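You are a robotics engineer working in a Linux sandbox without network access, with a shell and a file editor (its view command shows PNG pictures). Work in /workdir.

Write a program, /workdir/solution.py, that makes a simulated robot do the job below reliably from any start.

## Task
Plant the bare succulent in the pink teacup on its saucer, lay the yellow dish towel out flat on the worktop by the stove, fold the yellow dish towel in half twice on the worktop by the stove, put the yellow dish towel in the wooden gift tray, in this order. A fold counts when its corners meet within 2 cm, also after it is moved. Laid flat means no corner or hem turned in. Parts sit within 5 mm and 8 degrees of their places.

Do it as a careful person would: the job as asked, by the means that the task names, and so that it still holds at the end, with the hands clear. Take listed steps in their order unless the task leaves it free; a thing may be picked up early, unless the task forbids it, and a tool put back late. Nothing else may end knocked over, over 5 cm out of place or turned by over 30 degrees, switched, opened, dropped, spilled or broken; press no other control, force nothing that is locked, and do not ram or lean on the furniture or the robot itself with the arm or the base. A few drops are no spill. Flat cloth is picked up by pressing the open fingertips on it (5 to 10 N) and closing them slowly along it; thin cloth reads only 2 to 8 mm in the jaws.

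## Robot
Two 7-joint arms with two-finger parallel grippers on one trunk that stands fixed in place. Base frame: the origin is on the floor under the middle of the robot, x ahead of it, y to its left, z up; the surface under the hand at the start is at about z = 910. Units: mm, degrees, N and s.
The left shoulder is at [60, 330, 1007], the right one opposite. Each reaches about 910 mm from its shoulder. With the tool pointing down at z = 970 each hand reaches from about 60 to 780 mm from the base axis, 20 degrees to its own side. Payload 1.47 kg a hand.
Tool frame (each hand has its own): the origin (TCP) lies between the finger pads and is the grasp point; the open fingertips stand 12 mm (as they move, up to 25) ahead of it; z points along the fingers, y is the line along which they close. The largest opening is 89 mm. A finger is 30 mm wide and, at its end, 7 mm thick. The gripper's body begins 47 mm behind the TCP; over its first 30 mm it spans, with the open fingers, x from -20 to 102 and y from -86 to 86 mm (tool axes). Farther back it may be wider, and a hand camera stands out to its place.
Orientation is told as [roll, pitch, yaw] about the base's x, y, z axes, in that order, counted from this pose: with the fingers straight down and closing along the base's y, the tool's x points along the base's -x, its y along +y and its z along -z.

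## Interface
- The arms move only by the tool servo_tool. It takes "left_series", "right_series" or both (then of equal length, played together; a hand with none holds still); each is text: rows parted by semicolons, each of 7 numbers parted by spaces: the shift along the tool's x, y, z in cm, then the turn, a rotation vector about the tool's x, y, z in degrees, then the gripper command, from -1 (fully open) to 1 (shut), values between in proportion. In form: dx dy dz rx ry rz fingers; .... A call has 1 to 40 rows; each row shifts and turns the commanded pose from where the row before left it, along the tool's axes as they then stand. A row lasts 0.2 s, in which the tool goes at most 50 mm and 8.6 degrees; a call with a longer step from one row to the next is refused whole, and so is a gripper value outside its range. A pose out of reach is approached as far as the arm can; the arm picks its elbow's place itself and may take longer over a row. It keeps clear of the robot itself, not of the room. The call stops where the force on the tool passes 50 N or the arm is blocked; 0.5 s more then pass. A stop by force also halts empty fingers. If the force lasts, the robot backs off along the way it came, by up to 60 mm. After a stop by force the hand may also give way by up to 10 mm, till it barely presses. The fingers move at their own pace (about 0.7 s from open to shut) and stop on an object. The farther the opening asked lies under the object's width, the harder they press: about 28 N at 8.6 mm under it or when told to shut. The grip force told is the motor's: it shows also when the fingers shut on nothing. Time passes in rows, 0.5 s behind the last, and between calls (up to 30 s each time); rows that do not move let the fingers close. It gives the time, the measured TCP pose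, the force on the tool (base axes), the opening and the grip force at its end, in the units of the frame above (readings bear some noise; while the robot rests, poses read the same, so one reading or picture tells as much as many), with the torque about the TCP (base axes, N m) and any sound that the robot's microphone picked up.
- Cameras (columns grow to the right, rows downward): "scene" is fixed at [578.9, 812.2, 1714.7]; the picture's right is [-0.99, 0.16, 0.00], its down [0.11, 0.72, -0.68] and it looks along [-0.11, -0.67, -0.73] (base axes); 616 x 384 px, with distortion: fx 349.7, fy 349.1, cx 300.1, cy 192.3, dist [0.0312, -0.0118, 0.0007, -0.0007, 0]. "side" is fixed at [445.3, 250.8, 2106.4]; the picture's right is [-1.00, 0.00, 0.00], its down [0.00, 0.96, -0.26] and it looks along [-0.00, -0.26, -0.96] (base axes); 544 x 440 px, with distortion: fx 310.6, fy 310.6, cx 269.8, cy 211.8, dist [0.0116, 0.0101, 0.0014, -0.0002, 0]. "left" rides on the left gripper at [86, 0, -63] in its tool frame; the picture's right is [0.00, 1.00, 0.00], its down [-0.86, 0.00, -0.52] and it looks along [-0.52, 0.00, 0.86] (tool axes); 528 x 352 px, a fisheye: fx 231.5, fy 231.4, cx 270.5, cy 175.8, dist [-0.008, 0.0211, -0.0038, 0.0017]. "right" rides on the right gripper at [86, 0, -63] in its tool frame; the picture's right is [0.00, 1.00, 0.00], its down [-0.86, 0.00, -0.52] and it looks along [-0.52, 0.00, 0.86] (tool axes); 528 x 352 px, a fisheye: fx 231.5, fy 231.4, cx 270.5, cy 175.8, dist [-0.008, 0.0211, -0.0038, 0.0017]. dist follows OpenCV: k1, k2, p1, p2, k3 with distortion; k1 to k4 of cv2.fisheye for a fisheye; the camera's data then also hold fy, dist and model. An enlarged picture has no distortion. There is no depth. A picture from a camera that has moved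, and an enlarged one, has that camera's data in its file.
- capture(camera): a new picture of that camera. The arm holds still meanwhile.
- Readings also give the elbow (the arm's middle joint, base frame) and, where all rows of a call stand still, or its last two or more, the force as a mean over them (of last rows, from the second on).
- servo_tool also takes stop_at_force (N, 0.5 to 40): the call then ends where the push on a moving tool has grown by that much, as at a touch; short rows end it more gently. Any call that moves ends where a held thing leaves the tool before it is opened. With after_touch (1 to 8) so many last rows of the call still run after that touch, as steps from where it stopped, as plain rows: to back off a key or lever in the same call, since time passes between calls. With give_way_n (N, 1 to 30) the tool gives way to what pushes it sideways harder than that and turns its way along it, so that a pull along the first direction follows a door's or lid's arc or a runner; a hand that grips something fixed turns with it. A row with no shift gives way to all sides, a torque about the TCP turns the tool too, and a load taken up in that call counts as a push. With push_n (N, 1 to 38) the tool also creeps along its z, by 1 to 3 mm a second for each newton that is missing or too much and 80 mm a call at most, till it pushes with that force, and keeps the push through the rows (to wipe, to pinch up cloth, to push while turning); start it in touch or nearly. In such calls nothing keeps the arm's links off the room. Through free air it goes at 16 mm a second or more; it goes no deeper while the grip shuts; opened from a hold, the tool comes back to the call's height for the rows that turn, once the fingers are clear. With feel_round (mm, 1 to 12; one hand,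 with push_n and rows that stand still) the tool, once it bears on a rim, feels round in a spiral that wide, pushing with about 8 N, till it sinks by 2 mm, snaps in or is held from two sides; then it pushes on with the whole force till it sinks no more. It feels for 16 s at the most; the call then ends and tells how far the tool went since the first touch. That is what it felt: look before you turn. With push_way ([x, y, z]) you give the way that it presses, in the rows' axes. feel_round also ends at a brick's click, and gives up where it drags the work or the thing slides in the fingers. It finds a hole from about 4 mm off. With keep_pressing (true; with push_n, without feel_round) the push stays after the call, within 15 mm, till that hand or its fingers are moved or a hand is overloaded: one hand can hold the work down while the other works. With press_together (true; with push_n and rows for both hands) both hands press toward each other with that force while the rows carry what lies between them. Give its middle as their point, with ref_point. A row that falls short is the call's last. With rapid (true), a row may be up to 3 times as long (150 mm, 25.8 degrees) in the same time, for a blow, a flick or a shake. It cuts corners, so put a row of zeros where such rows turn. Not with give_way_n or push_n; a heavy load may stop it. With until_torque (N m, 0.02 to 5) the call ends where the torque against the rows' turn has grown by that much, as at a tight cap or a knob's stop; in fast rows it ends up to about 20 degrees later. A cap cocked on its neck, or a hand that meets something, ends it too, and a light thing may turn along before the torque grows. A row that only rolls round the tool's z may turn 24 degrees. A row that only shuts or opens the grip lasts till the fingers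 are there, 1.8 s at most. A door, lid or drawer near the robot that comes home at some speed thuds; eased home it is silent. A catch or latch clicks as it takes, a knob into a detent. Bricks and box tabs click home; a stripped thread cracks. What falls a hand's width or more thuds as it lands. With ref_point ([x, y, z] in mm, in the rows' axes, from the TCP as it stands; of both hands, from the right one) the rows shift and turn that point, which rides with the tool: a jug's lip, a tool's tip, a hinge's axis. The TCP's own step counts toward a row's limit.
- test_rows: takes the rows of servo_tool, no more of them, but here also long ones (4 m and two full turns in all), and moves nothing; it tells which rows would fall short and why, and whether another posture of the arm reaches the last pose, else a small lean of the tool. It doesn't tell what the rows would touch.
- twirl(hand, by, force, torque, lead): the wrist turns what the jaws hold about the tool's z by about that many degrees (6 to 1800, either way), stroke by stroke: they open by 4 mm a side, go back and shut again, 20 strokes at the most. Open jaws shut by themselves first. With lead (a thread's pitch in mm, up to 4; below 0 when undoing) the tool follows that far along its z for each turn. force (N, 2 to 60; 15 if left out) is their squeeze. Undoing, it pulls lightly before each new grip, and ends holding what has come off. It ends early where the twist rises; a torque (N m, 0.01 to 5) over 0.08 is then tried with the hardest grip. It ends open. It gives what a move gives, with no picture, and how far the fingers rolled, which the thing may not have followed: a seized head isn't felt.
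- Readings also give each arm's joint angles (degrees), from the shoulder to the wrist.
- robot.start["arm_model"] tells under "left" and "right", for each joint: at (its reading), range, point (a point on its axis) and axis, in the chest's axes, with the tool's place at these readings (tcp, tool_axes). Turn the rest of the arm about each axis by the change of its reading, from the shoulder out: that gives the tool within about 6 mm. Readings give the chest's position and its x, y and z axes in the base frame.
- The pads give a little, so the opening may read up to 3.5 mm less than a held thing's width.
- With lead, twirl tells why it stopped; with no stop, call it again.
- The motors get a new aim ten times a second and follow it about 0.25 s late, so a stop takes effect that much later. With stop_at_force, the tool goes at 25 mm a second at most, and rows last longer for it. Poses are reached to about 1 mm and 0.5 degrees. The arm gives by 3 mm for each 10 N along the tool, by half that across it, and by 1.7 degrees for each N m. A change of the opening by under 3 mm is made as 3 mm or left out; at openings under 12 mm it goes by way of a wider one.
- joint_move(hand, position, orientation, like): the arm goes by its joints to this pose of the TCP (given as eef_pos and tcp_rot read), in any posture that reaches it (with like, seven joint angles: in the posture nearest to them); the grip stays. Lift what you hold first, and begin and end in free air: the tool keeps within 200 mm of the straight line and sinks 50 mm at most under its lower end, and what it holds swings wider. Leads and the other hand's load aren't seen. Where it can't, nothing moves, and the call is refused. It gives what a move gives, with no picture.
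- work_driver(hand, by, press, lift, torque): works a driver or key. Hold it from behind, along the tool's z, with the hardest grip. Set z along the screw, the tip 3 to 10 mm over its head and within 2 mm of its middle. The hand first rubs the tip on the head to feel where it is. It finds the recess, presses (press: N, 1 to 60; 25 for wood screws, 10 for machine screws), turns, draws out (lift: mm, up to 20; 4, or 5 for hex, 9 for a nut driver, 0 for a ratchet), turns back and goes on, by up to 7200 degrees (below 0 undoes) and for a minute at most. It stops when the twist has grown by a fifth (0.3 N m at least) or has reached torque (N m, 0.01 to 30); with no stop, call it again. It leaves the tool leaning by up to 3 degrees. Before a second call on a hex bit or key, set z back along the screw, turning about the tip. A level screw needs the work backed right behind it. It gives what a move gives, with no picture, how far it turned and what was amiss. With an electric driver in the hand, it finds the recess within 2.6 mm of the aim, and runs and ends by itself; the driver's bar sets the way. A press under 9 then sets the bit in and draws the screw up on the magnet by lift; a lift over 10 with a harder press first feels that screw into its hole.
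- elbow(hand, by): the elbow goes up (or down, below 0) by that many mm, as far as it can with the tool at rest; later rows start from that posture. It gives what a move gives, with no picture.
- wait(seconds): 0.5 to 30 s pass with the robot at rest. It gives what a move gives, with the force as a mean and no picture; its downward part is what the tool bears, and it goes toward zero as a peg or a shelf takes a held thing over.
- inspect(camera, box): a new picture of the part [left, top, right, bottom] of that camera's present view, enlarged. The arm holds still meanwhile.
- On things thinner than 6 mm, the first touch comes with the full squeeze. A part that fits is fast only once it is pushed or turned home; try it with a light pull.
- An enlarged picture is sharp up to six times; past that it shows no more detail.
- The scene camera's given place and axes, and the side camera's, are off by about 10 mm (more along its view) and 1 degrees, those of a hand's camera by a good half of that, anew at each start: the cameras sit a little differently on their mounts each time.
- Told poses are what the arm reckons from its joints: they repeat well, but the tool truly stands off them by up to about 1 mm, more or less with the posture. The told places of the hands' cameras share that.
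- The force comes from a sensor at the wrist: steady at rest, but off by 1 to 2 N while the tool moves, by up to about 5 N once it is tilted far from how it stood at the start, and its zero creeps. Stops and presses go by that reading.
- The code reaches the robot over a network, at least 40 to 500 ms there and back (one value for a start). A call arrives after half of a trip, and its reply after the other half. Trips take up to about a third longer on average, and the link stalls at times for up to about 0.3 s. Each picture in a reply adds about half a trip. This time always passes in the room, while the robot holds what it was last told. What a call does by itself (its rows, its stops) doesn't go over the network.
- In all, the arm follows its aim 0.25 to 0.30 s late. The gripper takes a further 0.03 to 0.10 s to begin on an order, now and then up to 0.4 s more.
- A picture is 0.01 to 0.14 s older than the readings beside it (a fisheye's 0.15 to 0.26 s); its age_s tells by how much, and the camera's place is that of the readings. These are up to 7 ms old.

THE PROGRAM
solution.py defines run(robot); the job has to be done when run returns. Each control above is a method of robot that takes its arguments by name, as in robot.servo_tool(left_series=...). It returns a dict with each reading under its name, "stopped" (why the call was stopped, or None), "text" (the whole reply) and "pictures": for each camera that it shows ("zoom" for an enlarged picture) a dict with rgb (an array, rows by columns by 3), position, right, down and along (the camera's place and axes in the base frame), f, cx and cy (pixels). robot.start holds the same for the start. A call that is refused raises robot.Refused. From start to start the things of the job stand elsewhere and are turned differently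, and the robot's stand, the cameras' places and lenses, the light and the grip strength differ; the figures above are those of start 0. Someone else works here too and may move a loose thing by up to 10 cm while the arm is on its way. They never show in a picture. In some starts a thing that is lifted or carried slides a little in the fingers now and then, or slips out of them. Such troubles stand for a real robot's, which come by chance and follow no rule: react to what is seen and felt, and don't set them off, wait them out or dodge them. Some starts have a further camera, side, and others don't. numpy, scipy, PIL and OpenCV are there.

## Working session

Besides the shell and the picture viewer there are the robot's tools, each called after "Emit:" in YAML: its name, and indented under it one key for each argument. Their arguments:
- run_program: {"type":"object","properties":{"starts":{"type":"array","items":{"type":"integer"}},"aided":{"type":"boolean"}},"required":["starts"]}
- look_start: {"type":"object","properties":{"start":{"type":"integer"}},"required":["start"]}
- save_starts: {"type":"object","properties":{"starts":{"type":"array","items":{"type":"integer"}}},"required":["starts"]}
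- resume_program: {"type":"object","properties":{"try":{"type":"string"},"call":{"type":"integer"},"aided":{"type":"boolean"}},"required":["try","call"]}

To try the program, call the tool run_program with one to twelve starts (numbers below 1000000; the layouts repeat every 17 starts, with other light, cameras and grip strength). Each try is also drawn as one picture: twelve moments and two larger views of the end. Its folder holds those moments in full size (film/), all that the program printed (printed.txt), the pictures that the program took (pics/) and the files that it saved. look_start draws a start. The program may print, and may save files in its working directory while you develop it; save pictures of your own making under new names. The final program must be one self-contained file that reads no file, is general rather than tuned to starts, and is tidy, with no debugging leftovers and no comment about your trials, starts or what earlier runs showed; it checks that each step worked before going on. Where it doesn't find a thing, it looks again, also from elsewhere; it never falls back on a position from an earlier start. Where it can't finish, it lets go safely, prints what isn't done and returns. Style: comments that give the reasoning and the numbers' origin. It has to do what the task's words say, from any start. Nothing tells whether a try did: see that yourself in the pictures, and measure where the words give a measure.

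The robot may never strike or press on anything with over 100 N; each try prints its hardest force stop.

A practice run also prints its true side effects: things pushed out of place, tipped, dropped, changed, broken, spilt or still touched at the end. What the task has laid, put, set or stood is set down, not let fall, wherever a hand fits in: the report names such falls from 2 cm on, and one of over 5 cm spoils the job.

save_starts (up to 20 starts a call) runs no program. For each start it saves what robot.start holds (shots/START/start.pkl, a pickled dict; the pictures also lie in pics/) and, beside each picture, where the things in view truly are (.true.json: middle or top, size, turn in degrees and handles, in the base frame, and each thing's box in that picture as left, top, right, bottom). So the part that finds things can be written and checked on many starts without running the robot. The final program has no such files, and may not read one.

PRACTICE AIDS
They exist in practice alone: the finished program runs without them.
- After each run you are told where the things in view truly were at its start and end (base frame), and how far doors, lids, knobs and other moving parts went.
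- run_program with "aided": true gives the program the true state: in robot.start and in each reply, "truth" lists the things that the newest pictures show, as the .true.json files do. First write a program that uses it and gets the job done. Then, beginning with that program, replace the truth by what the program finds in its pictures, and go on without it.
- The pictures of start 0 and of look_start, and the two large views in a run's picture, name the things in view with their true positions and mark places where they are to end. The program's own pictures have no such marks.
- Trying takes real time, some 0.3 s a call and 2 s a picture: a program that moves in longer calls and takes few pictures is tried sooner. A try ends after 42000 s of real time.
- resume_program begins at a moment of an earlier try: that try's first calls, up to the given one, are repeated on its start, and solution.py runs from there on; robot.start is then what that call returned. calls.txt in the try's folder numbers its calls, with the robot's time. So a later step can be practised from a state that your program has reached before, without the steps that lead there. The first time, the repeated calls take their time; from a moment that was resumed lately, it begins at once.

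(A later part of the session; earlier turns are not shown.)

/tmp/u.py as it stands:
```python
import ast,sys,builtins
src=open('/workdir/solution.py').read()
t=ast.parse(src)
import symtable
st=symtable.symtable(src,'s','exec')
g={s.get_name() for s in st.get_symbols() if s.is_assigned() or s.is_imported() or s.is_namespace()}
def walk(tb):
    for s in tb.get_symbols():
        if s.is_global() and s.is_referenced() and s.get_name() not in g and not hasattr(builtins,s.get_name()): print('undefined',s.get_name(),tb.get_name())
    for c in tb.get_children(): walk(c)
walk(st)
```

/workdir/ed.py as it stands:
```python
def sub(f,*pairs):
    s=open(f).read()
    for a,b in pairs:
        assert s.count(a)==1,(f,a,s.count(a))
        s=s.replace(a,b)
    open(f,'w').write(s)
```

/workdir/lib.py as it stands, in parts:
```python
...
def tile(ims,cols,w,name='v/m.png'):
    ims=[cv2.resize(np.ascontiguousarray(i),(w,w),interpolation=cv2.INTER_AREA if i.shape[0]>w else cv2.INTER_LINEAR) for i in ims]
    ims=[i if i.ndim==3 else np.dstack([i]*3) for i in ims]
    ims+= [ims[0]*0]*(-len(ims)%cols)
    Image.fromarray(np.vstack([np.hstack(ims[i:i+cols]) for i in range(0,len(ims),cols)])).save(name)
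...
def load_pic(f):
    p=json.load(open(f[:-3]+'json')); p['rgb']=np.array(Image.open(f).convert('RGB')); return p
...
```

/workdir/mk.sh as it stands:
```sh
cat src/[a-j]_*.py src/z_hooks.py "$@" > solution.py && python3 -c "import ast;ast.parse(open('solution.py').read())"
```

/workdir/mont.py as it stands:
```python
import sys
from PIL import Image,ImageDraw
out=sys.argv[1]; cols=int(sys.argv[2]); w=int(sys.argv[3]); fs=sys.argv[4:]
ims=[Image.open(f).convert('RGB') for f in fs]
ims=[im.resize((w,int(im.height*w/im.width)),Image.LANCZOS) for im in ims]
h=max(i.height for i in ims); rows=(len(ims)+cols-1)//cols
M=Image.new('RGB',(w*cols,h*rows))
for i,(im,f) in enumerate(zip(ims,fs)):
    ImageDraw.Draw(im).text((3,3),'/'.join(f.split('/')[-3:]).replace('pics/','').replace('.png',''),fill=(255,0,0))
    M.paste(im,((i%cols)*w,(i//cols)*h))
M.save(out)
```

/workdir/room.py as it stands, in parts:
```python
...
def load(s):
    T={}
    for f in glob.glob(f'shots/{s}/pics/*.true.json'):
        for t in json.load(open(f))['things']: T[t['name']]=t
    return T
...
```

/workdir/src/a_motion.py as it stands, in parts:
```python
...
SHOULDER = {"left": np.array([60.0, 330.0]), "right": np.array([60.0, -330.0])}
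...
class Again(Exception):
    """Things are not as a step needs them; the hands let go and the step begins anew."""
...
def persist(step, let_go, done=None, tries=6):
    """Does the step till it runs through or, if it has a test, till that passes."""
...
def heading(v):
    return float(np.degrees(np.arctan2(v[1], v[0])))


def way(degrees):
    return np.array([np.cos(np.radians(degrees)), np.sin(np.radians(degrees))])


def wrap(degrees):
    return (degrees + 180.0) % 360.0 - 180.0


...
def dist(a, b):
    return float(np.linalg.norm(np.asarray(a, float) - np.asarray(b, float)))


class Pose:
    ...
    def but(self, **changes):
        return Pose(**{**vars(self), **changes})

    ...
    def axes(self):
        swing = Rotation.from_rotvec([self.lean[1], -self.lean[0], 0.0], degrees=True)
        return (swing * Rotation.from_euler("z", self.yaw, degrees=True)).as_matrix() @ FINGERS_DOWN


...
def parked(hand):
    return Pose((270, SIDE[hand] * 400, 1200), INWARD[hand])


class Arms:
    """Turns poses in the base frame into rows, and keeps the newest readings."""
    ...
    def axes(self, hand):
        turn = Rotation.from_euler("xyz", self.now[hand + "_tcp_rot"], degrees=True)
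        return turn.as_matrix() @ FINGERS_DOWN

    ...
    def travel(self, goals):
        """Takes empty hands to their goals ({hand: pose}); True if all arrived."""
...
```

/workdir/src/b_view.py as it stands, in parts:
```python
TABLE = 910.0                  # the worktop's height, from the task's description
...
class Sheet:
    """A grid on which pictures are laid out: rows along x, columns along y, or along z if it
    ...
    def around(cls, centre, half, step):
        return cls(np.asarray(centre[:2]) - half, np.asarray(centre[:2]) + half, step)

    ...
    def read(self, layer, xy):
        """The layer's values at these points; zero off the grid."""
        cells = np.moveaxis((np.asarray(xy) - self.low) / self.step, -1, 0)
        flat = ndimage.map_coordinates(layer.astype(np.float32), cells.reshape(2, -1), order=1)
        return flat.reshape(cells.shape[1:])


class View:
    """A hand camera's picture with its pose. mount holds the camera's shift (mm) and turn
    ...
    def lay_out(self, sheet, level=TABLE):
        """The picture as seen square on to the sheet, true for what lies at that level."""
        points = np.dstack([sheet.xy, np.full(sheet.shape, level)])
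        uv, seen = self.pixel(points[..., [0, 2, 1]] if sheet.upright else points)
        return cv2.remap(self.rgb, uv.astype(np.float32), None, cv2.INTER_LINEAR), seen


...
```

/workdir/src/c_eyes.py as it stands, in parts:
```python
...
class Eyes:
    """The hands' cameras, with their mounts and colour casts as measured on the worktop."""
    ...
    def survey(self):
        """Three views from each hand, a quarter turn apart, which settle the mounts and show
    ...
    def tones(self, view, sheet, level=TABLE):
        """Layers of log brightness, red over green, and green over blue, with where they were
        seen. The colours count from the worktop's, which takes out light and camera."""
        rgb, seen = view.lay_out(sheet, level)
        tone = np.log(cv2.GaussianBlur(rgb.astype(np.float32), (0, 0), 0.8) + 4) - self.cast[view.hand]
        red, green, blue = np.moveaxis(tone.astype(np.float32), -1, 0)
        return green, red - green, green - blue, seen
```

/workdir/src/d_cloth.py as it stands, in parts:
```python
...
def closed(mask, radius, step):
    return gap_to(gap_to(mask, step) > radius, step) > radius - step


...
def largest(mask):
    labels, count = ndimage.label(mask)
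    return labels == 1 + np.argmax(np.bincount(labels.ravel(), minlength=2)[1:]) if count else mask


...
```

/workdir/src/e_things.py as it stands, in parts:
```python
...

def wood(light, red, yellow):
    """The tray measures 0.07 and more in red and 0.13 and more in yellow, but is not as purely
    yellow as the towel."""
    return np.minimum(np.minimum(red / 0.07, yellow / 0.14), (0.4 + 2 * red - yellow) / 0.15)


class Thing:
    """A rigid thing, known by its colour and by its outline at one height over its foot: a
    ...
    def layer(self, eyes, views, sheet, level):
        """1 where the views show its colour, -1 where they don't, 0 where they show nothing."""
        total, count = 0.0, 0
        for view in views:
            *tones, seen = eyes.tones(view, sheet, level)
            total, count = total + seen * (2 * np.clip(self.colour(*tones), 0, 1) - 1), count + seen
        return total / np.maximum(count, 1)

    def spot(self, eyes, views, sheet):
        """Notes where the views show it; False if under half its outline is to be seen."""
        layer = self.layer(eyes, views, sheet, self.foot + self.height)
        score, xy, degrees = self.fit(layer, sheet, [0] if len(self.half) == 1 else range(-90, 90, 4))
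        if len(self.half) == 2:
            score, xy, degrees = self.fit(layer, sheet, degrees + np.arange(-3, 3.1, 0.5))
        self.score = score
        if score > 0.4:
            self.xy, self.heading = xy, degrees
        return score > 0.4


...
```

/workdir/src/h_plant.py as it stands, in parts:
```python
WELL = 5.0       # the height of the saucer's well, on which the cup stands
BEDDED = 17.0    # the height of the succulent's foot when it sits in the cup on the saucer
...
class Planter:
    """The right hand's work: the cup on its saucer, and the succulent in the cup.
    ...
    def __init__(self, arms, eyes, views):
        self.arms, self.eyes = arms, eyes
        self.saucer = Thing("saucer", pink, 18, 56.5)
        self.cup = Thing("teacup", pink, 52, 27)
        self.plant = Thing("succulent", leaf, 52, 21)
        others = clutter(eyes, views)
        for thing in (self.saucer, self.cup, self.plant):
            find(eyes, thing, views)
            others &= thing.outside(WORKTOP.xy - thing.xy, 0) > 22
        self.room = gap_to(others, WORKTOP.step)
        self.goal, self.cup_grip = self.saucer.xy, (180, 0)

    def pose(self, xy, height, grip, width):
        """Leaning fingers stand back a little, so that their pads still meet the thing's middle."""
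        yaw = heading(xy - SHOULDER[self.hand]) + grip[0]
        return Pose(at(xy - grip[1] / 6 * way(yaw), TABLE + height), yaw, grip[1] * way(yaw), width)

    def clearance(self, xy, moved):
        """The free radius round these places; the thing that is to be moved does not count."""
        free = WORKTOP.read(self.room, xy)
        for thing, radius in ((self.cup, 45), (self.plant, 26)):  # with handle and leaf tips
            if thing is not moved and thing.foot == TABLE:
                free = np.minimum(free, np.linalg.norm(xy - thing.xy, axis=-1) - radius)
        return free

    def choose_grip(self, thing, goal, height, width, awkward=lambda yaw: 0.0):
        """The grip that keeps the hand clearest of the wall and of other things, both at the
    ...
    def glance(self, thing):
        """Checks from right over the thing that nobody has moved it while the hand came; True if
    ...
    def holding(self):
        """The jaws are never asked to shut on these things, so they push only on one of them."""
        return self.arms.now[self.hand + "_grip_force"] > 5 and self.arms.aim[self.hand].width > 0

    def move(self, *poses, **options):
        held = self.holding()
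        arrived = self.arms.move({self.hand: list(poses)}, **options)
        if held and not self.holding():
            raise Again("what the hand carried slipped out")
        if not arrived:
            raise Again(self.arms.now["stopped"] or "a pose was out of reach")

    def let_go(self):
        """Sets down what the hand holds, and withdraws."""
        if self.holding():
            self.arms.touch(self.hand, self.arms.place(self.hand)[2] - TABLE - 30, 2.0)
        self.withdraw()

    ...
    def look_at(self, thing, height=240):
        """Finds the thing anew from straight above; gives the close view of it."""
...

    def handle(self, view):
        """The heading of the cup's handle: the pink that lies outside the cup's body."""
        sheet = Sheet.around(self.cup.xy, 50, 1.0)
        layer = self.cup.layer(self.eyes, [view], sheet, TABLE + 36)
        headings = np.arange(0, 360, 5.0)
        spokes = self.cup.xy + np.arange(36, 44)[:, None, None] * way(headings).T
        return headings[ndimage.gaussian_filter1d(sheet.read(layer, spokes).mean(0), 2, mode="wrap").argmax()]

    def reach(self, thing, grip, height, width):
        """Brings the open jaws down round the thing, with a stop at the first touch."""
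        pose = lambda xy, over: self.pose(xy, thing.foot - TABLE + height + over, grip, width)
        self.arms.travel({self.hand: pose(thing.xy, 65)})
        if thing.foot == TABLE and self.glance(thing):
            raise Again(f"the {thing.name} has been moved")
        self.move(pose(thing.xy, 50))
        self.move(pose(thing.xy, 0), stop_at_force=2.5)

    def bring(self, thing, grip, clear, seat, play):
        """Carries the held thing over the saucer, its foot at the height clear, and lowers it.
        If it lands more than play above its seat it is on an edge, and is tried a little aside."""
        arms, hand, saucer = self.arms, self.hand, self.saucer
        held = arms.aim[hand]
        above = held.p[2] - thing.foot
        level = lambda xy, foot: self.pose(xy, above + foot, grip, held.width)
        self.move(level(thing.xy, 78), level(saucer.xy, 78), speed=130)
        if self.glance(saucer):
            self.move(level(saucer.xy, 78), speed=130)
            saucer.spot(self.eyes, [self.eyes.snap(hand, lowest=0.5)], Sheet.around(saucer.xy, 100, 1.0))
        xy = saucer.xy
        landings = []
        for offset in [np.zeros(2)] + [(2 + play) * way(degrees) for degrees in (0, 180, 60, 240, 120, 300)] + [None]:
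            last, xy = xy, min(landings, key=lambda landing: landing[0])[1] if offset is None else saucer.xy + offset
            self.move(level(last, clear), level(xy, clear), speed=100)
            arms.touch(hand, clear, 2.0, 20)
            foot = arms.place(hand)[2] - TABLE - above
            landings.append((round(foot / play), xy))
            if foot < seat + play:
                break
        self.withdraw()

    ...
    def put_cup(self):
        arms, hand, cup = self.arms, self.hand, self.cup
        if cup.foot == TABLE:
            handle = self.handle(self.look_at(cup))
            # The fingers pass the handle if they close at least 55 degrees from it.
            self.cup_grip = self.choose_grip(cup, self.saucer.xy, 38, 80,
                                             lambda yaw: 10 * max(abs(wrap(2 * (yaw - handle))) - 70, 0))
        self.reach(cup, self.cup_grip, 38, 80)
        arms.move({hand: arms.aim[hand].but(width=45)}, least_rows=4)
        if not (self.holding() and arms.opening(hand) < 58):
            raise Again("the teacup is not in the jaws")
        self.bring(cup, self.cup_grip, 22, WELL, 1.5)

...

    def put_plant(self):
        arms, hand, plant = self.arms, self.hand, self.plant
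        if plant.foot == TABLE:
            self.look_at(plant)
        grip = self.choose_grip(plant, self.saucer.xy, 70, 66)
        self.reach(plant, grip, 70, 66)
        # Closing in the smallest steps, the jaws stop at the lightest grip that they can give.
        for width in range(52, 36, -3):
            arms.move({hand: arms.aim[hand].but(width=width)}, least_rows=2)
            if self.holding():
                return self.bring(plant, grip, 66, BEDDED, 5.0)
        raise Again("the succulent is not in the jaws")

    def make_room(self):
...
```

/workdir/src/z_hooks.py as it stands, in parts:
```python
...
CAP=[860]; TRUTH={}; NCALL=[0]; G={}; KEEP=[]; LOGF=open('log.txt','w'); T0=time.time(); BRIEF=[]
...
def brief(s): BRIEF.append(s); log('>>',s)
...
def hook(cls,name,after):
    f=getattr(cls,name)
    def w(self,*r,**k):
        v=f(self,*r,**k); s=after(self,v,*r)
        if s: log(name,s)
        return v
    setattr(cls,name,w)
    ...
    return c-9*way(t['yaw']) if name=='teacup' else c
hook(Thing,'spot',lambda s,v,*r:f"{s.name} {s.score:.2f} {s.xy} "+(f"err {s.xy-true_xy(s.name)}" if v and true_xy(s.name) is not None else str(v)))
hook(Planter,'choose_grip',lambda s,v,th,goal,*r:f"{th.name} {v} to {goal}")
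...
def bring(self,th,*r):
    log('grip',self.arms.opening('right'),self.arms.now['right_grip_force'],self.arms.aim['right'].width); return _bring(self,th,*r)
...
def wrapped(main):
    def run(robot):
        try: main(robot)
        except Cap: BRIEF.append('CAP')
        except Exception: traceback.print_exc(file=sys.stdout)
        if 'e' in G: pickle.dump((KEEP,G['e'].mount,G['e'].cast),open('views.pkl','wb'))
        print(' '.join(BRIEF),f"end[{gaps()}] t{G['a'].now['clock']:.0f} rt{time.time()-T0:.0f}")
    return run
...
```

```bash
cd /workdir && grep -l "carried slipped" runs/*/log.txt; grep -h "left the tool" runs/*/log.txt | cut -c1-60 | wc -l; for f in $(grep -l "left the tool" runs/*/log.txt); do echo $f $(grep "left the tool" $f | cut -c1-40 | head -3); done; python3 - <<'E'
import json,glob
for n in range(17):
    T={}
    for f in glob.glob(f'shots/{n}/pics/*.true.json')+glob.glob(f'shots/{n}/*.true.json'):
        j=json.load(open(f))
        for t in (j if isinstance(j,list) else j['things']): T[t['name']]=t
    print(n,*[(k[-6:],[int(v) for v in (T[k].get('centre') or T[k].get('top'))[:2]]) for k in ('small pink saucer','pink teacup','bare succulent','yellow dish towel') if k in T])
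print(T['bare succulent']); print([(k,[int(v) for v in (t.get('centre') or t.get('top'))[:2]],t.get('size')) for k,t in T.items()])
E
```

```text
runs/046_start9/log.txt
runs/051_start7/log.txt
runs/053_start0/log.txt
9
runs/046_start9/log.txt #92 t127 STOP _dmove stopped in row 3 (r
runs/047_start1/log.txt #487 t912 STOP _dmove stopped in row 10
runs/047_start2/log.txt #57 t112 STOP _dmove stopped in row 2 (r #146 t296 STOP _dmove stopped in row 7 ( #843 t1946 STOP _dmove stopped in row 8
runs/051_start7/log.txt #28 t46 STOP _dmove stopped in row 10 (r
runs/053_start0/log.txt #59 t86 STOP _dmove stopped in row 6 (ri
runs/053_start2/log.txt #58 t112 STOP _dmove stopped in row 2 (r
0 ('saucer', [423, -155]) ('teacup', [636, -259]) ('culent', [704, -349]) (' towel', [620, 68])
1 ('saucer', [522, -450]) ('teacup', [690, -453]) ('culent', [730, -616]) (' towel', [606, -141])
2 ('saucer', [418, -210]) ('teacup', [634, -30]) ('culent', [731, -265]) (' towel', [704, 117])
3 ('saucer', [609, -307]) ('teacup', [682, -174]) ('culent', [657, -434]) (' towel', [588, -21])
4 ('saucer', [536, -353]) ('teacup', [663, -267]) ('culent', [684, -448]) (' towel', [559, -6])
5 ('saucer', [478, -195]) ('teacup', [673, -338]) ('culent', [443, -350]) (' towel', [697, 7])
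6 ('saucer', [573, -280]) ('teacup', [706, -235]) ('culent', [765, -419]) (' towel', [598, -93])
7 ('saucer', [514, -314]) ('teacup', [670, -246]) ('culent', [644, -418]) (' towel', [607, -28])
8 ('saucer', [561, -138]) ('teacup', [727, -345]) ('culent', [475, -354]) (' towel', [707, 34])
9 ('saucer', [497, -260]) ('teacup', [699, -249]) ('culent', [692, -499]) (' towel', [605, -54])
10 ('saucer', [373, -348]) ('teacup', [644, -234]) ('culent', [549, -412]) (' towel', [610, -88])
11 ('saucer', [480, -69]) ('teacup', [714, -118]) ('culent', [625, -257]) (' towel', [609, 65])
12 ('saucer', [567, -317]) ('teacup', [581, -180]) ('culent', [705, -343]) (' towel', [564, -43])
13 ('saucer', [445, -308]) ('teacup', [651, -232]) ('culent', [714, -408]) (' towel', [602, -50])
14 ('saucer', [530, -300]) ('teacup', [710, -205]) ('culent', [694, -392]) (' towel', [658, 31])
15 ('saucer', [486, -186]) ('teacup', [701, -228]) ('culent', [704, -326]) (' towel', [654, -12])
16 ('saucer', [427, -133]) ('teacup', [688, -170]) ('culent', [637, -277]) (' towel', [699, 71])
{'name': 'bare succulent', 'centre': [637.0, -277.0, 945.0], 'size': [48.0, 48.0, 70.0], 'yaw': -174.0, 'tilt': 0, 'foot_top_z': [910.0, 980.0], 'box': [115, 221, 137, 246]}
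[('small pink saucer', [427, -133], [113.0, 113.0, 18.0]), ('pink teacup', [688, -170], [72.0, 54.0, 52.0]), ('bare succulent', [637, -277], [48.0, 48.0, 70.0]), ('yellow dish towel', [699, 71], None), ('worktop by the stove', [510, 50], [1322.0, 624.0]), ('tray', [542, 518], [236.0, 306.0]), ('green trellis dome', [308, -500], [129.0, 114.0, 76.0]), ('sweet pea seedling', [257, -764], [39.0, 39.0, 82.0]), ('old red saucepan', [402, -625], [314.0, 183.0, 105.0]), ('blue trellis hoop', [526, -500], [137.0, 144.0, 16.0]), ('beaded cane', [462, -845], [22.0, 22.0, 290.0])]
```

```bash
cd /workdir && python3 mont.py v/m.png 4 390 runs/053_start0/pics/061_zoom.png runs/053_start0/pics/081_zoom.png runs/053_start0/pics/084_zoom.png runs/053_start0/pics/087_right.png runs/053_start0/pics/080_right.png runs/053_start0/pics/076_right.png runs/053_start0/pics/077_zoom.png runs/053_start0/pics/064_right.png; sed -n 8,30p runs/051_start7/log.txt | cut -c1-170; grep -n -B3 -A12 "left the tool" runs/046_start9/log.txt | cut -c1-170; grep -B6 -A6 "left the tool" runs/053_start2/log.txt | cut -c1-150
```

```text
#22 t33 choose_grip teacup (126, 0) to [ 512. -314.]
#24 t36 spot teacup 0.60 [ 669. -254.] err [-2.4  0.9]
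#27 t43 grip 53.6 22.0 45.0
#28 t46 STOP _dmove stopped in row 10 (right hand): the held thing left the tool; the commanded pose is now the measured one
#28 t46 >> AGAIN(bring:what the hand carried slipped out)
#32 t50 spot saucer 0.84 [ 512. -314.] err [-2.  0.]
#32 t50 cup_seated True [0.  1.5] 915.0
#35 t51 spot saucer 0.85 [ 512. -314.] err [-2.  0.]
#35 t51 spot succulent 0.00 [ 642. -418.] False
#35 t51 planted False [ 130. -104.]
#38 t54 spot succulent 0.61 [ 642. -418.] err [-2.  0.]
#38 t54 choose_grip succulent (180, 0) to [ 512. -314.]
#40 t57 spot succulent 0.59 [ 639. -417.] err [-5.  1.]
#46 t65 grip 46.1 17.4 43.0
#48 t68 spot saucer 0.64 [ 513. -314.] err [-1.  0.]
#50 t73 touch [ 513.7 -313.8 1003.6] True [ 0.  -0.5  0.5]
#52 t77 touch [ 517.8 -314.7 1004.6] True [-0.9 -0.1  0.3]
#54 t82 touch [ 505.7 -314.6 1004.1] True [0.2 0.4 0. ]
#56 t85 touch [ 515.2 -307.  1044. ] True [-0.6 -0.7  0.5]
#58 t89 touch [ 509.  -319.7 1004.4] True [-0.5  0.4  0.1]
#60 t94 touch [ 508.2 -308.8 1004.9] True [-0.3 -0.2  0.1]
#62 t97 touch [ 515.9 -319.6 1044.1] True [-0.4  0.3  0.8]
#64 t101 touch [ 511.5 -314.1 1003.6] True [-0.2  0.2  0.1]
34-#85 t117 spot succulent 0.75 [ 554. -289.] err [-1. -3.]
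35-#85 t117 planted False [-3.  3.]
36-#85 t117 choose_grip succulent (175, 0) to [ 557. -292.]
37:#92 t127 STOP _dmove stopped in row 3 (right hand): the held thing left the tool; the commanded pose is now the measured one
38-#92 t127 >> AGAIN(bring:what the hand carried slipped out)
39-#96 t130 spot saucer 0.78 [ 557. -292.] err [-1. -3.]
40-#96 t130 spot succulent 0.76 [ 555. -291.] err [ 0. -2.]
41-#96 t130 >> planted 1.9 2.3 tilt 0 0
42-#96 t130 planted True [-2.  1.]
#48 t90 spot saucer 0.78 [ 557. -287.] err [-2. -1.]
#48 t90 spot succulent 0.00 [ 732. -265.] False
#48 t90 planted False [175.  22.]
#51 t93 spot succulent 0.59 [ 729. -266.] err [-2. -1.]
#51 t93 choose_grip succulent (342, 10) to [ 557. -287.]
#53 t101 spot succulent 0.50 [ 737. -266.] err [ 6. -1.]
#58 t112 STOP _dmove stopped in row 2 (right hand): the held thing left the tool; the commanded pose is now the measured one
#59 t114 grip 47.2 17.1 43.0
#61 t117 spot saucer 0.58 [ 557. -286.] err [-2.  0.]
#63 t123 touch [ 555.6 -285.9  997.4] True [0.5 0.3 0.4]
#67 t130 spot saucer 0.78 [ 557. -287.] err [-2. -1.]
#67 t130 spot succulent 0.77 [ 557. -287.] err [-2.  0.]
#67 t130 >> planted 1.3 2.2 tilt 0 0
```

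View /workdir/v/m.png

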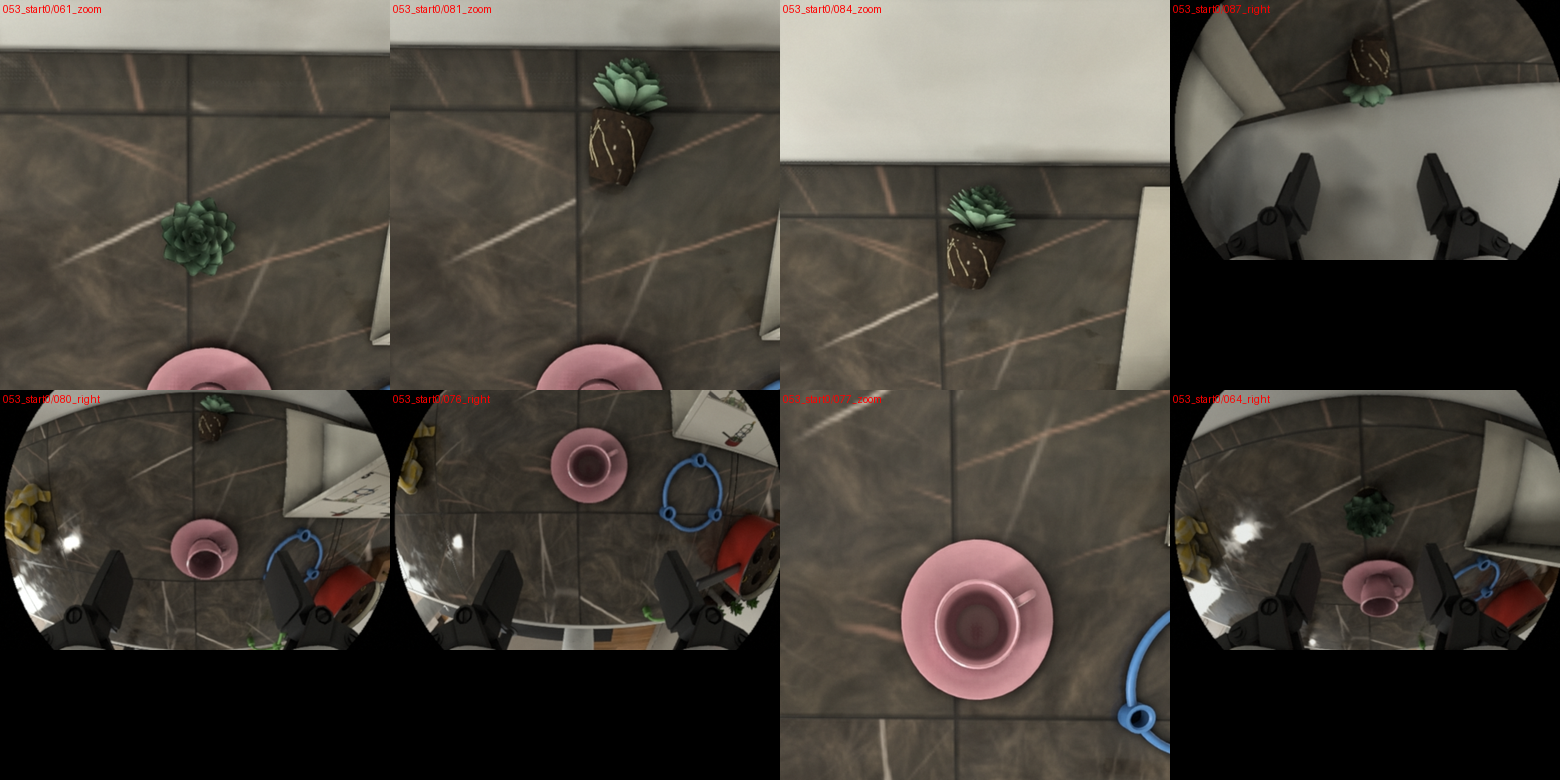

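```bash
cd /workdir && grep -h "has been moved\|is not where it was" runs/04[6-9]*/log.txt runs/05*/log.txt | cut -d'>' -f3 | sort | uniq -c; cat > t23.py <<'E'
from lib import *
import re
def soil(light, red, yellow):
    return np.minimum(np.minimum((np.median(light) - light) / 0.4, red / 0.14), (yellow+0.05)/0.08)
ims=[]
for d in sorted(glob.glob('runs/05[13]_*')):
    K,mount,cast=pickle.load(open(d+'/views.pkl','rb')); e=Eyes(None); e.mount,e.cast=mount,cast
    out=[]
    for f in sorted(glob.glob(d+'/pics/*_zoom.png'))[:9]:
        v=View('right',load_pic(f),mount['right'])
        c=v.eye+v.axes[:,2]*(950-v.eye[2])/v.axes[2,2]
        p=Thing('s',leaf,52,21)
        if not p.spot(e,[v],Sheet.around(c,130,1.0)): 
            if p.score>.1: out.append('(%.2f)'%p.score)
            continue
        sh=Sheet.around(p.xy,70,1.0)
        L=p.layer(e,[v],sh,TABLE+22); xy=sh.xy[largest(closed(L>0,3,1))].mean(0)
        S=Thing('r',soil,20,15).layer(e,[v],sh,TABLE+20)
        H=np.arange(0,360,3.); sp=xy+np.arange(24,46)[:,None,None]*way(H).T
        s=ndimage.gaussian_filter1d(sh.read(S,sp).mean(0),4,mode='wrap')
        out.append('%.2f:%.2f@%d'%(p.score,s.max(),H[s.argmax()]))
        if s.max()>-.5:
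            ims+=[v.lay_out(sh,TABLE+22)[0],((S+1)*127).astype(np.uint8),((L+1)*127).astype(np.uint8)]
            t=e.tones(v,sh,TABLE+20); q=xy+34*way(H[s.argmax()]); m=np.linalg.norm(sh.xy-q,axis=-1)<9
            print(f,xy,np.median(t[0][m])-np.median(t[0]),np.median(t[1][m]),np.median(t[2][m]))
    print(d[5:],*out)
tile(ims[:18],9,170)
E
python3 t23.py
```

```text
      1  AGAIN(put_cup:the teacup has been moved)
      3  AGAIN(put_plant:the succulent has been moved)
runs/051_start0/pics/049_zoom.png [ 709.35 -362.09] -0.9840989 0.052904606 0.085813046
051_start0 (0.10) 0.46:-0.36@123 0.64:-0.91@183
051_start1 0.60:-1.00@219 0.49:-0.99@276
runs/051_start10/pics/031_zoom.png [ 547.19 -425.19] -2.8497047 -0.074108005 -0.08004272
runs/051_start10/pics/035_zoom.png [ 547.51 -425.72] -2.8686352 -0.074108005 -0.08004272
runs/051_start10/pics/055_zoom.png [ 547.94 -424.48] -2.8374543 -0.074108005 -0.08004272
runs/051_start10/pics/058_zoom.png [ 547.65 -424.63] -2.9027357 -0.074108005 -0.08004272
runs/051_start10/pics/061_zoom.png [ 549.6  -412.64] -0.2860055 0.052660465 0.028708696
051_start10 0.54:-0.00@279 0.55:-0.01@279 0.54:-0.00@276 0.51:-0.00@276 0.62:-0.44@78 0.52:-1.00@303
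051_start11 0.59:-0.71@219
051_start12 0.60:-0.98@186 0.50:-1.00@306
051_start14 0.59:-0.93@267 0.49:-1.00@330
runs/051_start16/pics/040_zoom.png [ 630.03 -291.99] -3.0468173 -0.14518201 -0.1718502
051_start16 0.42:-0.00@279 0.62:-0.62@210 0.50:-0.99@45
051_start2 (0.10) 0.60:-0.96@312
051_start3 (0.22) (0.19) (0.19) (0.20) 0.61:-0.93@105 0.48:-1.00@300
051_start5 (0.16) (0.16) (0.16) (0.14) 0.63:-0.82@279 0.52:-1.00@318
051_start7 0.61:-0.98@279 0.50:-1.00@258
runs/051_start8/pics/031_zoom.png [ 465.74 -365.06] -2.5720105 -0.14763606 -0.10008347
runs/051_start8/pics/034_zoom.png [ 465.05 -365.64] -2.678588 -0.14763606 -0.10008347
runs/051_start8/pics/055_zoom.png [ 466.09 -365.25] -2.6837182 -0.14763606 -0.100057065
runs/051_start8/pics/058_zoom.png [ 466.22 -365.73] -2.6138582 -0.14763606 -0.10008347
051_start8 0.55:-0.00@177 0.56:-0.01@180 0.55:-0.00@180 0.54:-0.00@180 0.60:-0.85@300 0.50:-1.00@147
053_start0 0.65:-0.91@183
053_start1 0.57:-1.00@216 0.48:-0.99@3
runs/053_start10/pics/031_zoom.png [ 547.02 -425.26] -2.8484626 -0.074108005 -0.08004272
runs/053_start10/pics/035_zoom.png [ 547.14 -425.19] -2.8557887 -0.074108005 -0.08004272
runs/053_start10/pics/055_zoom.png [ 547.44 -425.21] -2.8368077 -0.074108005 -0.08004272
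runs/053_start10/pics/058_zoom.png [ 547.25 -425.39] -2.9073877 -0.074108005 -0.08004272
runs/053_start10/pics/061_zoom.png [ 549.65 -412.62] -0.28070974 0.054237366 0.03135562
053_start10 0.53:-0.00@279 0.55:-0.00@276 0.55:-0.01@279 0.54:-0.00@279 0.62:-0.44@78 0.53:-1.00@126
053_start12 0.62:-0.98@186 0.61:-0.91@276 0.50:-1.00@321
053_start13 0.62:-0.97@135 0.49:-0.99@300
runs/053_start15/pics/039_zoom.png [ 700.65 -337.3 ] -2.773684 -0.16862273 -0.15028214
053_start15 0.51:-0.00@279 0.61:-0.99@321 0.47:-0.99@336
053_start16 (0.40) 0.62:-0.66@210 0.49:-0.99@135
053_start2 0.59:-0.96@312 0.52:-1.00@93
053_start4 0.62:-0.97@312 0.54:-1.00@258
runs/053_start6/pics/099_zoom.png [ 599.52 -319.92] -0.59926844 0.13844061 0.01595354
053_start6 0.55:-0.96@288 0.48:-0.99@285 0.56:-0.29@108
runs/053_start8/pics/031_zoom.png [ 465.55 -365.38] -2.3139908 -0.14763606 -0.077426076
runs/053_start8/pics/034_zoom.png [ 466.05 -366.01] -2.6743007 -0.14763606 -0.10008347
runs/053_start8/pics/055_zoom.png [ 466.38 -365.78] -2.6633973 -0.14763606 -0.10008347
runs/053_start8/pics/058_zoom.png [ 466.37 -366.05] -2.615653 -0.14763606 -0.10008347
053_start8 0.55:-0.01@180 0.54:-0.00@180 0.48:-0.00@177 0.52:-0.00@177 0.61:-0.84@297 0.49:-1.00@285
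053_start9 0.61:-0.94@306 0.49:-1.00@27
```

View /workdir/v/m.png

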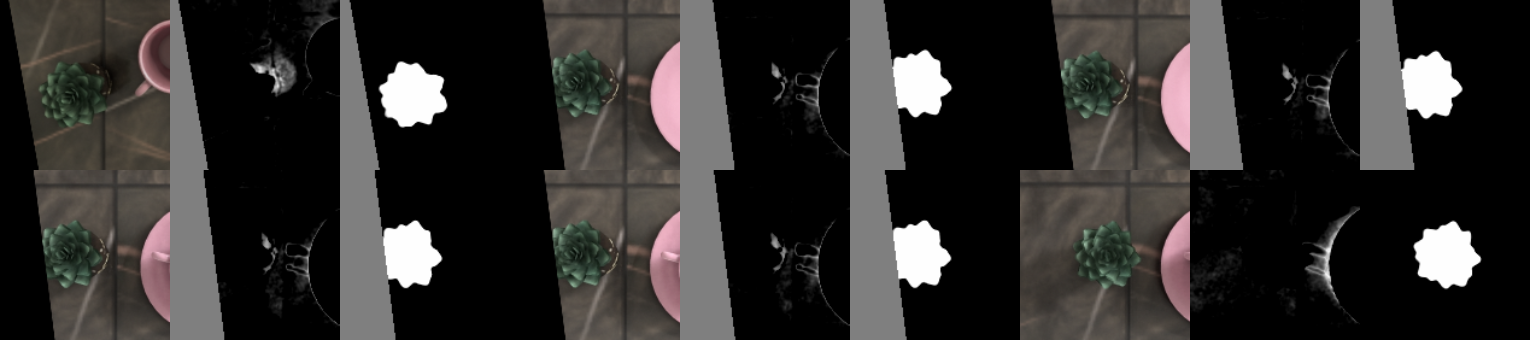

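```bash
cd /workdir && python3 - <<'E'
s=open('t23.py').read()
s=s.replace("[:9]:","[:9+6*d.endswith('053_start0')]:").replace("out.append('%.2f:%.2f@%d'%(p.score,s.max(),H[s.argmax()]))","A=largest(closed(L>0,3,1)).sum()\n        if dist(p.xy,c)>25: continue\n        out.append('%.2f:%.2f@%d/%d'%(p.score,s.max(),H[s.argmax()],A))").replace("s.max()>-.5","s.max()>-.25")
open('t23.py','w').write(s)
E
python3 t23.py
```

```text
Traceback (most recent call last):
  File "/workdir/t23.py", line 22, in <module>
    if dist(p.xy,c)>25: continue
       ~~~~^^^^^^^^
  File "/workdir/src/a_motion.py", line 69, in dist
    return float(np.linalg.norm(np.asarray(a, float) - np.asarray(b, float)))
                                ~~~~~~~~~~~~~~~~~~~~~^~~~~~~~~~~~~~~~~~~~~~
ValueError: operands could not be broadcast together with shapes (2,) (3,) 
```

View /workdir/v/m.png

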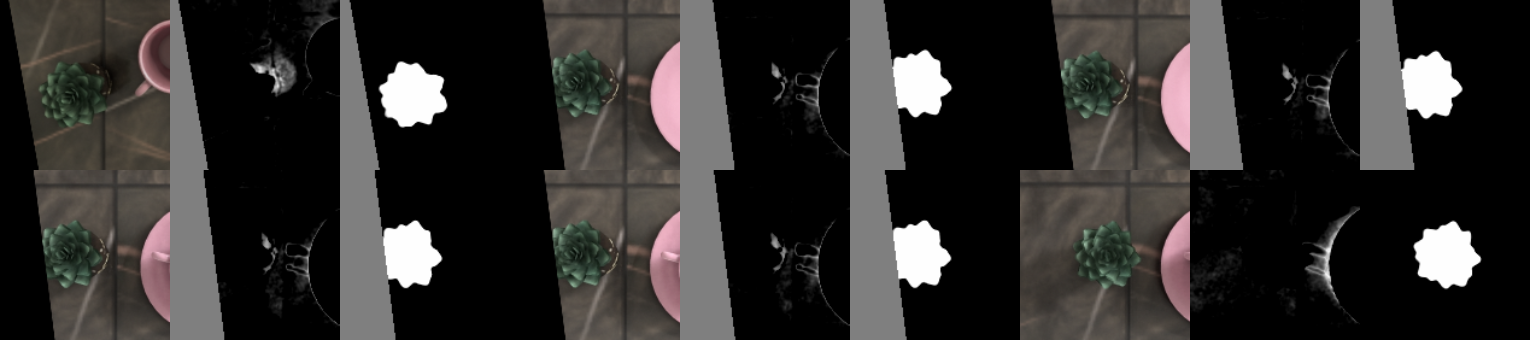

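```bash
cd /workdir && sed -i 's/dist(p.xy,c)>25/dist(p.xy,c[:2])>25/' t23.py && python3 t23.py
```

```text
051_start0 (0.10)
051_start1
051_start10
051_start11
051_start12
051_start14
051_start16
051_start2 (0.10)
051_start3 (0.22) (0.19) (0.19) (0.20)
051_start5 (0.16) (0.16) (0.16) (0.14)
051_start7
051_start8
053_start0
053_start1
053_start10
053_start12
053_start13
053_start15
053_start16 (0.40)
053_start2
053_start4
053_start6
053_start8
053_start9Traceback (most recent call last):
  File "/workdir/t23.py", line 29, in <module>
    tile(ims[:18],9,170)
    ~~~~^^^^^^^^^^^^^^^^
  File "/workdir/lib.py", line 17, in tile
    ims+= [ims[0]*0]*(-len(ims)%cols)
           ~~~^^^
IndexError: list index out of range
```

View /workdir/v/m.png

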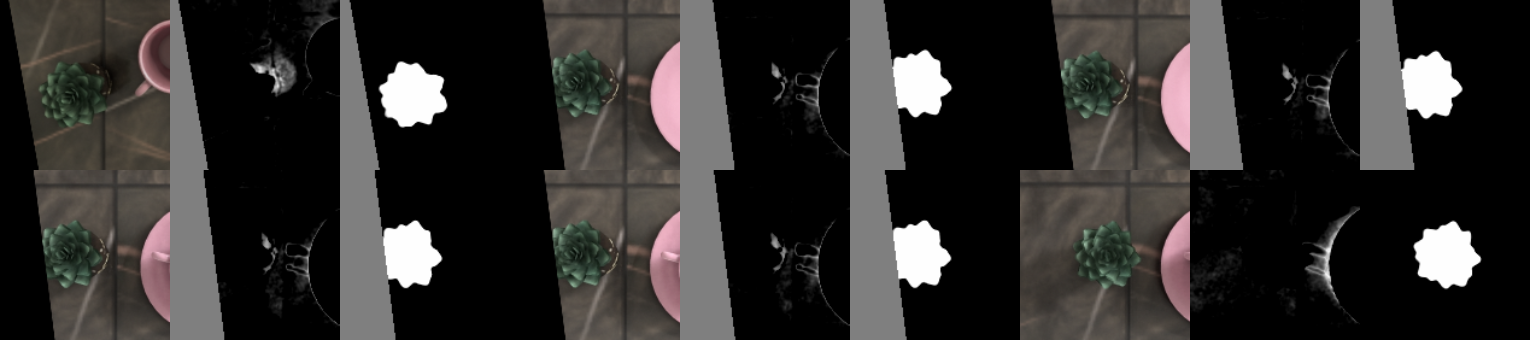

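```bash
cd /workdir && python3 - <<'E'
s=open('t23.py').read()
s=s.replace("c=v.eye+v.axes[:,2]*(950-v.eye[2])/v.axes[2,2]","ray=v.axes@np.r_[(np.array(v.rgb.shape[1::-1])/2-v.middle)/v.focal,1]; c=v.eye+ray*(950-v.eye[2])/ray[2]").replace("c[:2])>25","c[:2])>32")
open('t23.py','w').write(s)
E
python3 t23.py
```

```text
051_start0 0.64:-0.91@183/2292
051_start1 0.60:-1.00@222/2317 0.49:-0.99@273/2454
051_start10 0.62:-0.44@78/2290 0.52:-1.00@297/2431
051_start11 0.59:-0.71@219/2348
051_start12 (0.18) (0.19) (0.19) (0.17) 0.61:-0.98@186/2309 0.50:-1.00@249/2461
051_start14 0.59:-0.92@267/2333 0.49:-1.00@147/2491
051_start16 0.62:-0.62@210/2308 0.50:-0.99@309/2486
051_start2 0.60:-0.95@312/2320
051_start3 (0.25) (0.24) (0.23) (0.24) 0.61:-0.93@105/2313 0.47:-1.00@318/2520
051_start5 0.63:-0.81@279/2294 0.52:-1.00@318/2475
051_start7 (0.13) (0.12) (0.14) (0.13) 0.61:-0.97@279/2344 0.50:-1.00@327/2492
051_start8 0.61:-0.85@300/2311 0.50:-0.99@321/2461
runs/053_start0/pics/084_zoom.png [ 790.89 -377.37] -0.48954177 0.1254499 0.10852885
runs/053_start0/pics/106_zoom.png [ 791.47 -377.82] -0.54342246 0.13341594 0.118382215
runs/053_start0/pics/118_zoom.png [ 791.32 -377.37] -0.50388 0.1300807 0.1136539
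053_start0 0.64:-0.91@183/2293 0.43:0.42@174/1131 0.44:0.44@177/1151 0.43:0.43@174/1134
053_start1 0.57:-1.00@186/2357 0.48:-0.99@279/2476
053_start10 0.62:-0.44@78/2277 0.52:-1.00@300/2430
053_start12 (0.18) (0.18) (0.19) (0.19) 0.62:-0.98@186/2291 0.61:-0.92@276/2302 0.50:-1.00@297/2455
053_start13 0.63:-0.97@135/2311 0.49:-0.99@306/2497
053_start15 (0.10) (0.11) 0.61:-0.99@321/2324 0.47:-0.99@333/2518 (0.12)
053_start16 0.62:-0.66@210/2311 0.49:-0.99@270/2483
053_start2 0.59:-0.96@312/2325 0.51:-0.99@90/2456
053_start4 0.63:-0.97@312/2296 0.54:-0.99@69/2417 (0.20) (0.14)
053_start6 0.55:-0.96@285/2403 0.48:-0.99@294/2533
053_start8 0.61:-0.84@297/2313 0.50:-0.99@153/2484
053_start9 0.61:-0.94@306/2296 0.49:-1.00@30/2460
```

```bash
cd /workdir && python3 - <<'E'
from ed import sub
sub('src/e_things.py',
('''def wood(light''','''def soil(light, red, yellow):
    """The root ball measures 0.5 darker than the worktop and 0.13 in red; shade is not red."""
    return np.minimum(np.minimum((np.median(light) - light) / 0.35, red / 0.1), (yellow + 0.05) / 0.08)


def wood(light'''),
('''        """Notes where the views show it; False if under half its outline is to be seen."""''',
 '''        """Notes where the views show it; False if under a third of its outline is to be seen."""'''),
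('''        self.score = score
        if score > 0.4:
            self.xy, self.heading = xy, degrees
        return score > 0.4
''','''        if score > 0.35:
            self.xy, self.heading = xy, degrees
        return score > 0.35
'''))
sub('src/h_plant.py',
('''        self.goal, self.cup_grip = self.saucer.xy, (180, 0)
''','''        self.goal, self.cup_grip = self.saucer.xy, (180, 0)
'''),
('''    def handle(self, view):
        """The heading of the cup's handle: the pink that lies outside the cup's body."""
        sheet = Sheet.around(self.cup.xy, 50, 1.0)
        layer = self.cup.layer(self.eyes, [view], sheet, TABLE + 36)
        headings = np.arange(0, 360, 5.0)
        spokes = self.cup.xy + np.arange(36, 44)[:, None, None] * way(headings).T
        return headings[ndimage.gaussian_filter1d(sheet.read(layer, spokes).mean(0), 2, mode="wrap").argmax()]

    def reach(self, thing, grip, height, width):
''','''    def bearing(self, view, xy, colour, height, radii):
        """The heading in which this colour shows most, at these distances from a place."""
        sheet, headings = Sheet.around(xy, 70, 1.0), np.arange(0, 360, 2.0)
        layer = np.clip(colour(*self.eyes.tones(view, sheet, TABLE + height)[:3]), 0, 1)
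        spokes = sheet.read(layer, xy + np.arange(*radii)[:, None, None] * way(headings).T)
        return headings[ndimage.gaussian_filter1d(spokes.mean(0), 6, mode="wrap").argmax()]

    def reach(self, thing, grip, height, width, upright=True):
'''),
('''        if thing.foot == TABLE and self.glance(thing):''','''        if upright and thing.foot == TABLE and self.glance(thing):'''),
('''        self.move(level(thing.xy, 78), level(saucer.xy, 78), speed=130)
        if self.glance(saucer):
            self.move(level(saucer.xy, 78), speed=130)
''','''        # It is lifted no higher than it takes to see the saucer, or to pass over what is on the way.
        high = max(clear, 45) if self.clearance(np.linspace(thing.xy, saucer.xy), thing).min() > 55 else 78
        self.move(level(thing.xy, high), level(saucer.xy, high), speed=130)
        if self.glance(saucer):
            self.move(level(saucer.xy, high), speed=130)
'''),
('''            handle = self.handle(self.look_at(cup))
''','''            view = self.look_at(cup)
            handle = self.bearing(view, cup.xy, pink, 36, (36, 44))
'''),
('''    def put_plant(self):
        arms, hand, plant = self.arms, self.hand, self.plant
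        if plant.foot == TABLE:
            self.look_at(plant)
        grip = self.choose_grip(plant, self.saucer.xy, 70, 66)
        self.reach(plant, grip, 70, 66)
        # Closing in the smallest steps, the jaws stop at the lightest grip that they can give.
        for width in range(52, 36, -3):
            arms.move({hand: arms.aim[hand].but(width=width)}, least_rows=2)
            if self.holding():
                return self.bring(plant, grip, 66, BEDDED, 5.0)
        raise Again("the succulent is not in the jaws")
''','''    def grip_lightly(self):
        """Closing in the smallest steps, the jaws stop at the lightest grip that they can give."""
        for width in range(52, 30, -3):
            self.arms.move({self.hand: self.arms.aim[self.hand].but(width=width)}, least_rows=2)
            if self.holding():
                return
        raise Again("the succulent is not in the jaws")

    def stands(self):
        """Whether the succulent stands upright: its rosette then shows 2300 mm2, and half of that
        from the side. If it lies, the rosette's place and the root ball's heading are noted."""
        plant, view = self.plant, self.look_at(self.plant)
        sheet = Sheet.around(plant.xy, 70, 1.0)
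        rosette = largest(closed(plant.layer(self.eyes, [view], sheet, TABLE + 22) > 0, 3, sheet.step))
        if rosette.sum() > 1700:
            return True
        plant.xy = sheet.xy[rosette].mean(0)
        plant.heading = self.bearing(view, plant.xy, soil, 20, (24, 46))
        return False

    def stand_up(self):
        """A fallen succulent lies 78 degrees from upright, so the hand takes it leaning 45 one way
        and sets it down leaning 33 the other. That needs room, and a root ball that points away
        from the arm; if it does not lie so, it is first laid so."""
        plant, shoulder = self.plant, SHOULDER[self.hand]
        rays = way(np.arange(-30, 56, 5)).T
        lines = shoulder + np.arange(350, 571, 20)[:, None, None] * rays
        free = np.minimum(self.clearance(lines, plant), np.linalg.norm(lines - self.saucer.xy, axis=-1) - 57)
        place, turn = shoulder + 450 * rays[free.min(0).argmax()], wrap(plant.heading - heading(plant.xy - shoulder))
        if dist(plant.xy, place) < 45 and abs(turn) < 35:
            grip, last, landing = (180 + turn, -45), (180, 33), 75
        else:
            grip = self.choose_grip(plant, place, 31, 66, lambda yaw: 5 * abs(wrap(2 * (yaw - plant.heading))))
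            last, landing = (np.clip((grip[0] - turn) % 360, 12, 348), grip[1]), 42
        self.reach(plant, grip, 31, 66, upright=False)
        self.grip_lightly()
        width = self.arms.aim[self.hand].width
        self.move(self.pose(plant.xy, 100, grip, width), self.pose(place, 100, last, width),
                  self.pose(place, landing, last, width), speed=130)
        plant.xy = place
        self.let_go()

    def put_plant(self):
        if self.plant.foot == TABLE:
            persist(self.stand_up, self.let_go, self.stands)
        grip = self.choose_grip(self.plant, self.saucer.xy, 70, 66)
        self.reach(self.plant, grip, 70, 66)
        self.grip_lightly()
        self.bring(self.plant, grip, 66, BEDDED, 5.0)
'''))
sub('src/z_hooks.py',('''hook(Thing,'spot',lambda s,v,*r:f"{s.name} {s.score:.2f} {s.xy} "''','''hook(Thing,'fit',lambda s,v,*r:G.update(score=v[0]))
hook(Planter,'stands',lambda s,v:brief('LIES') or f"{s.plant.xy} {s.plant.heading} {TRUTH.get('bare succulent')}" if not v else '')
hook(Thing,'spot',lambda s,v,*r:f"{s.name} {G['score']:.2f} {s.xy} "'''))
E
cat > src/e35.py <<'E'
CAP[0]=400
def main(robot):
    a=Arms(robot); e=Eyes(a); V=e.survey(); a.travel({'left':parked('left')})
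    p=Planter(a,e,V); p.cup.xy,p.cup.foot=p.saucer.xy,TABLE+WELL
    persist(p.put_plant,p.let_go,p.planted)
run=wrapped(main)
E
sh mk.sh src/e35.py; python3 /tmp/u.py
```

```text
(no output)
```

Emit:
resume_program:
  try: "053_start0"
  call: 61
  aided: true

```text
start 0: the program ran to its end; ended at 247 s after 100 calls; force stops 2, the hardest at 109 N; side effects: st leaflet was pushed out of place; picture: runs/054_start0/film.png
truly, at the start (base frame, mm): small pink saucer middle [423.0, -155.0, 919.0], turned -49.0 degrees; pink teacup middle [636.0, -259.0, 936.0], turned -49.0 degrees; bare succulent middle [704.0, -349.0, 945.0], turned -71.0 degrees; yellow dish towel middle [620.0, 68.0, 939.0], its own corners [[582.0, 206.0, 922.0], [647.0, 153.0, 911.0], [676.0, -35.0, 911.0], [571.0, 126.0, 948.0]], 17% lying open; worktop by the stove top [510.0, 0.0, 910.0], turned -90.0 degrees; tray top [572.0, 393.0, 917.0], turned -112.0 degrees; green trellis dome middle [308.0, -550.0, 948.0], turned -90.0 degrees; sweet pea seedling middle [257.0, -670.0, 951.0], turned -90.0 degrees; old red saucepan middle [402.0, -675.0, 962.0], turned -90.0 degrees; sweet pea seedling middle [257.0, -742.0, 951.0], turned -90.0 degrees; beaded cane middle [462.0, -895.0, 1060.0], turned -90.0 degrees; sweet pea seedling middle [257.0, -814.0, 951.0], turned -90.0 degrees; blue trellis hoop middle [526.0, -550.0, 918.0], turned -90.0 degrees; beaded cane middle [462.0, -945.0, 1060.0], turned -90.0 degrees; yellow ball finial middle [252.0, -882.0, 929.0], turned -90.0 degrees; beaded cane middle [462.0, -995.0, 1060.0], turned -90.0 degrees
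truly, at the end (base frame, mm): small pink saucer middle [562.0, -360.0, 919.0], turned -78.0 degrees; pink teacup middle [565.0, -368.0, 941.0], turned -60.0 degrees; bare succulent middle [562.0, -360.0, 962.0], turned 146.0 degrees; yellow dish towel middle [620.0, 68.0, 939.0], its own corners [[582.0, 206.0, 922.0], [647.0, 153.0, 911.0], [676.0, -35.0, 911.0], [571.0, 126.0, 948.0]], 17% lying open; worktop by the stove top [510.0, 0.0, 910.0], turned -90.0 degrees; tray top [572.0, 393.0, 917.0], turned -112.0 degrees; blue trellis hoop middle [523.0, -548.0, 918.0], turned -88.0 degrees; green trellis dome middle [308.0, -550.0, 948.0], turned -90.0 degrees; trellis leaflet middle [650.0, -673.0, 1043.0], turned -116.0 degrees; wooden gift tray middle [572.0, 393.0, 930.0], turned -112.0 degrees; old red saucepan middle [402.0, -675.0, 962.0], turned -90.0 degrees; sweet pea seedling middle [257.0, -670.0, 951.0], turned -90.0 degrees
LIES AGAIN(stand_up:what the hand carried slipped out) LIES AGAIN(reach:stopped in row 2 (right hand): the force on t) LIES LIES AGAIN(stand_up:what the hand carried slipped out) LIES planted 1.5 1.5 tilt 0 0 end[84/84/88] t246 rt504
```

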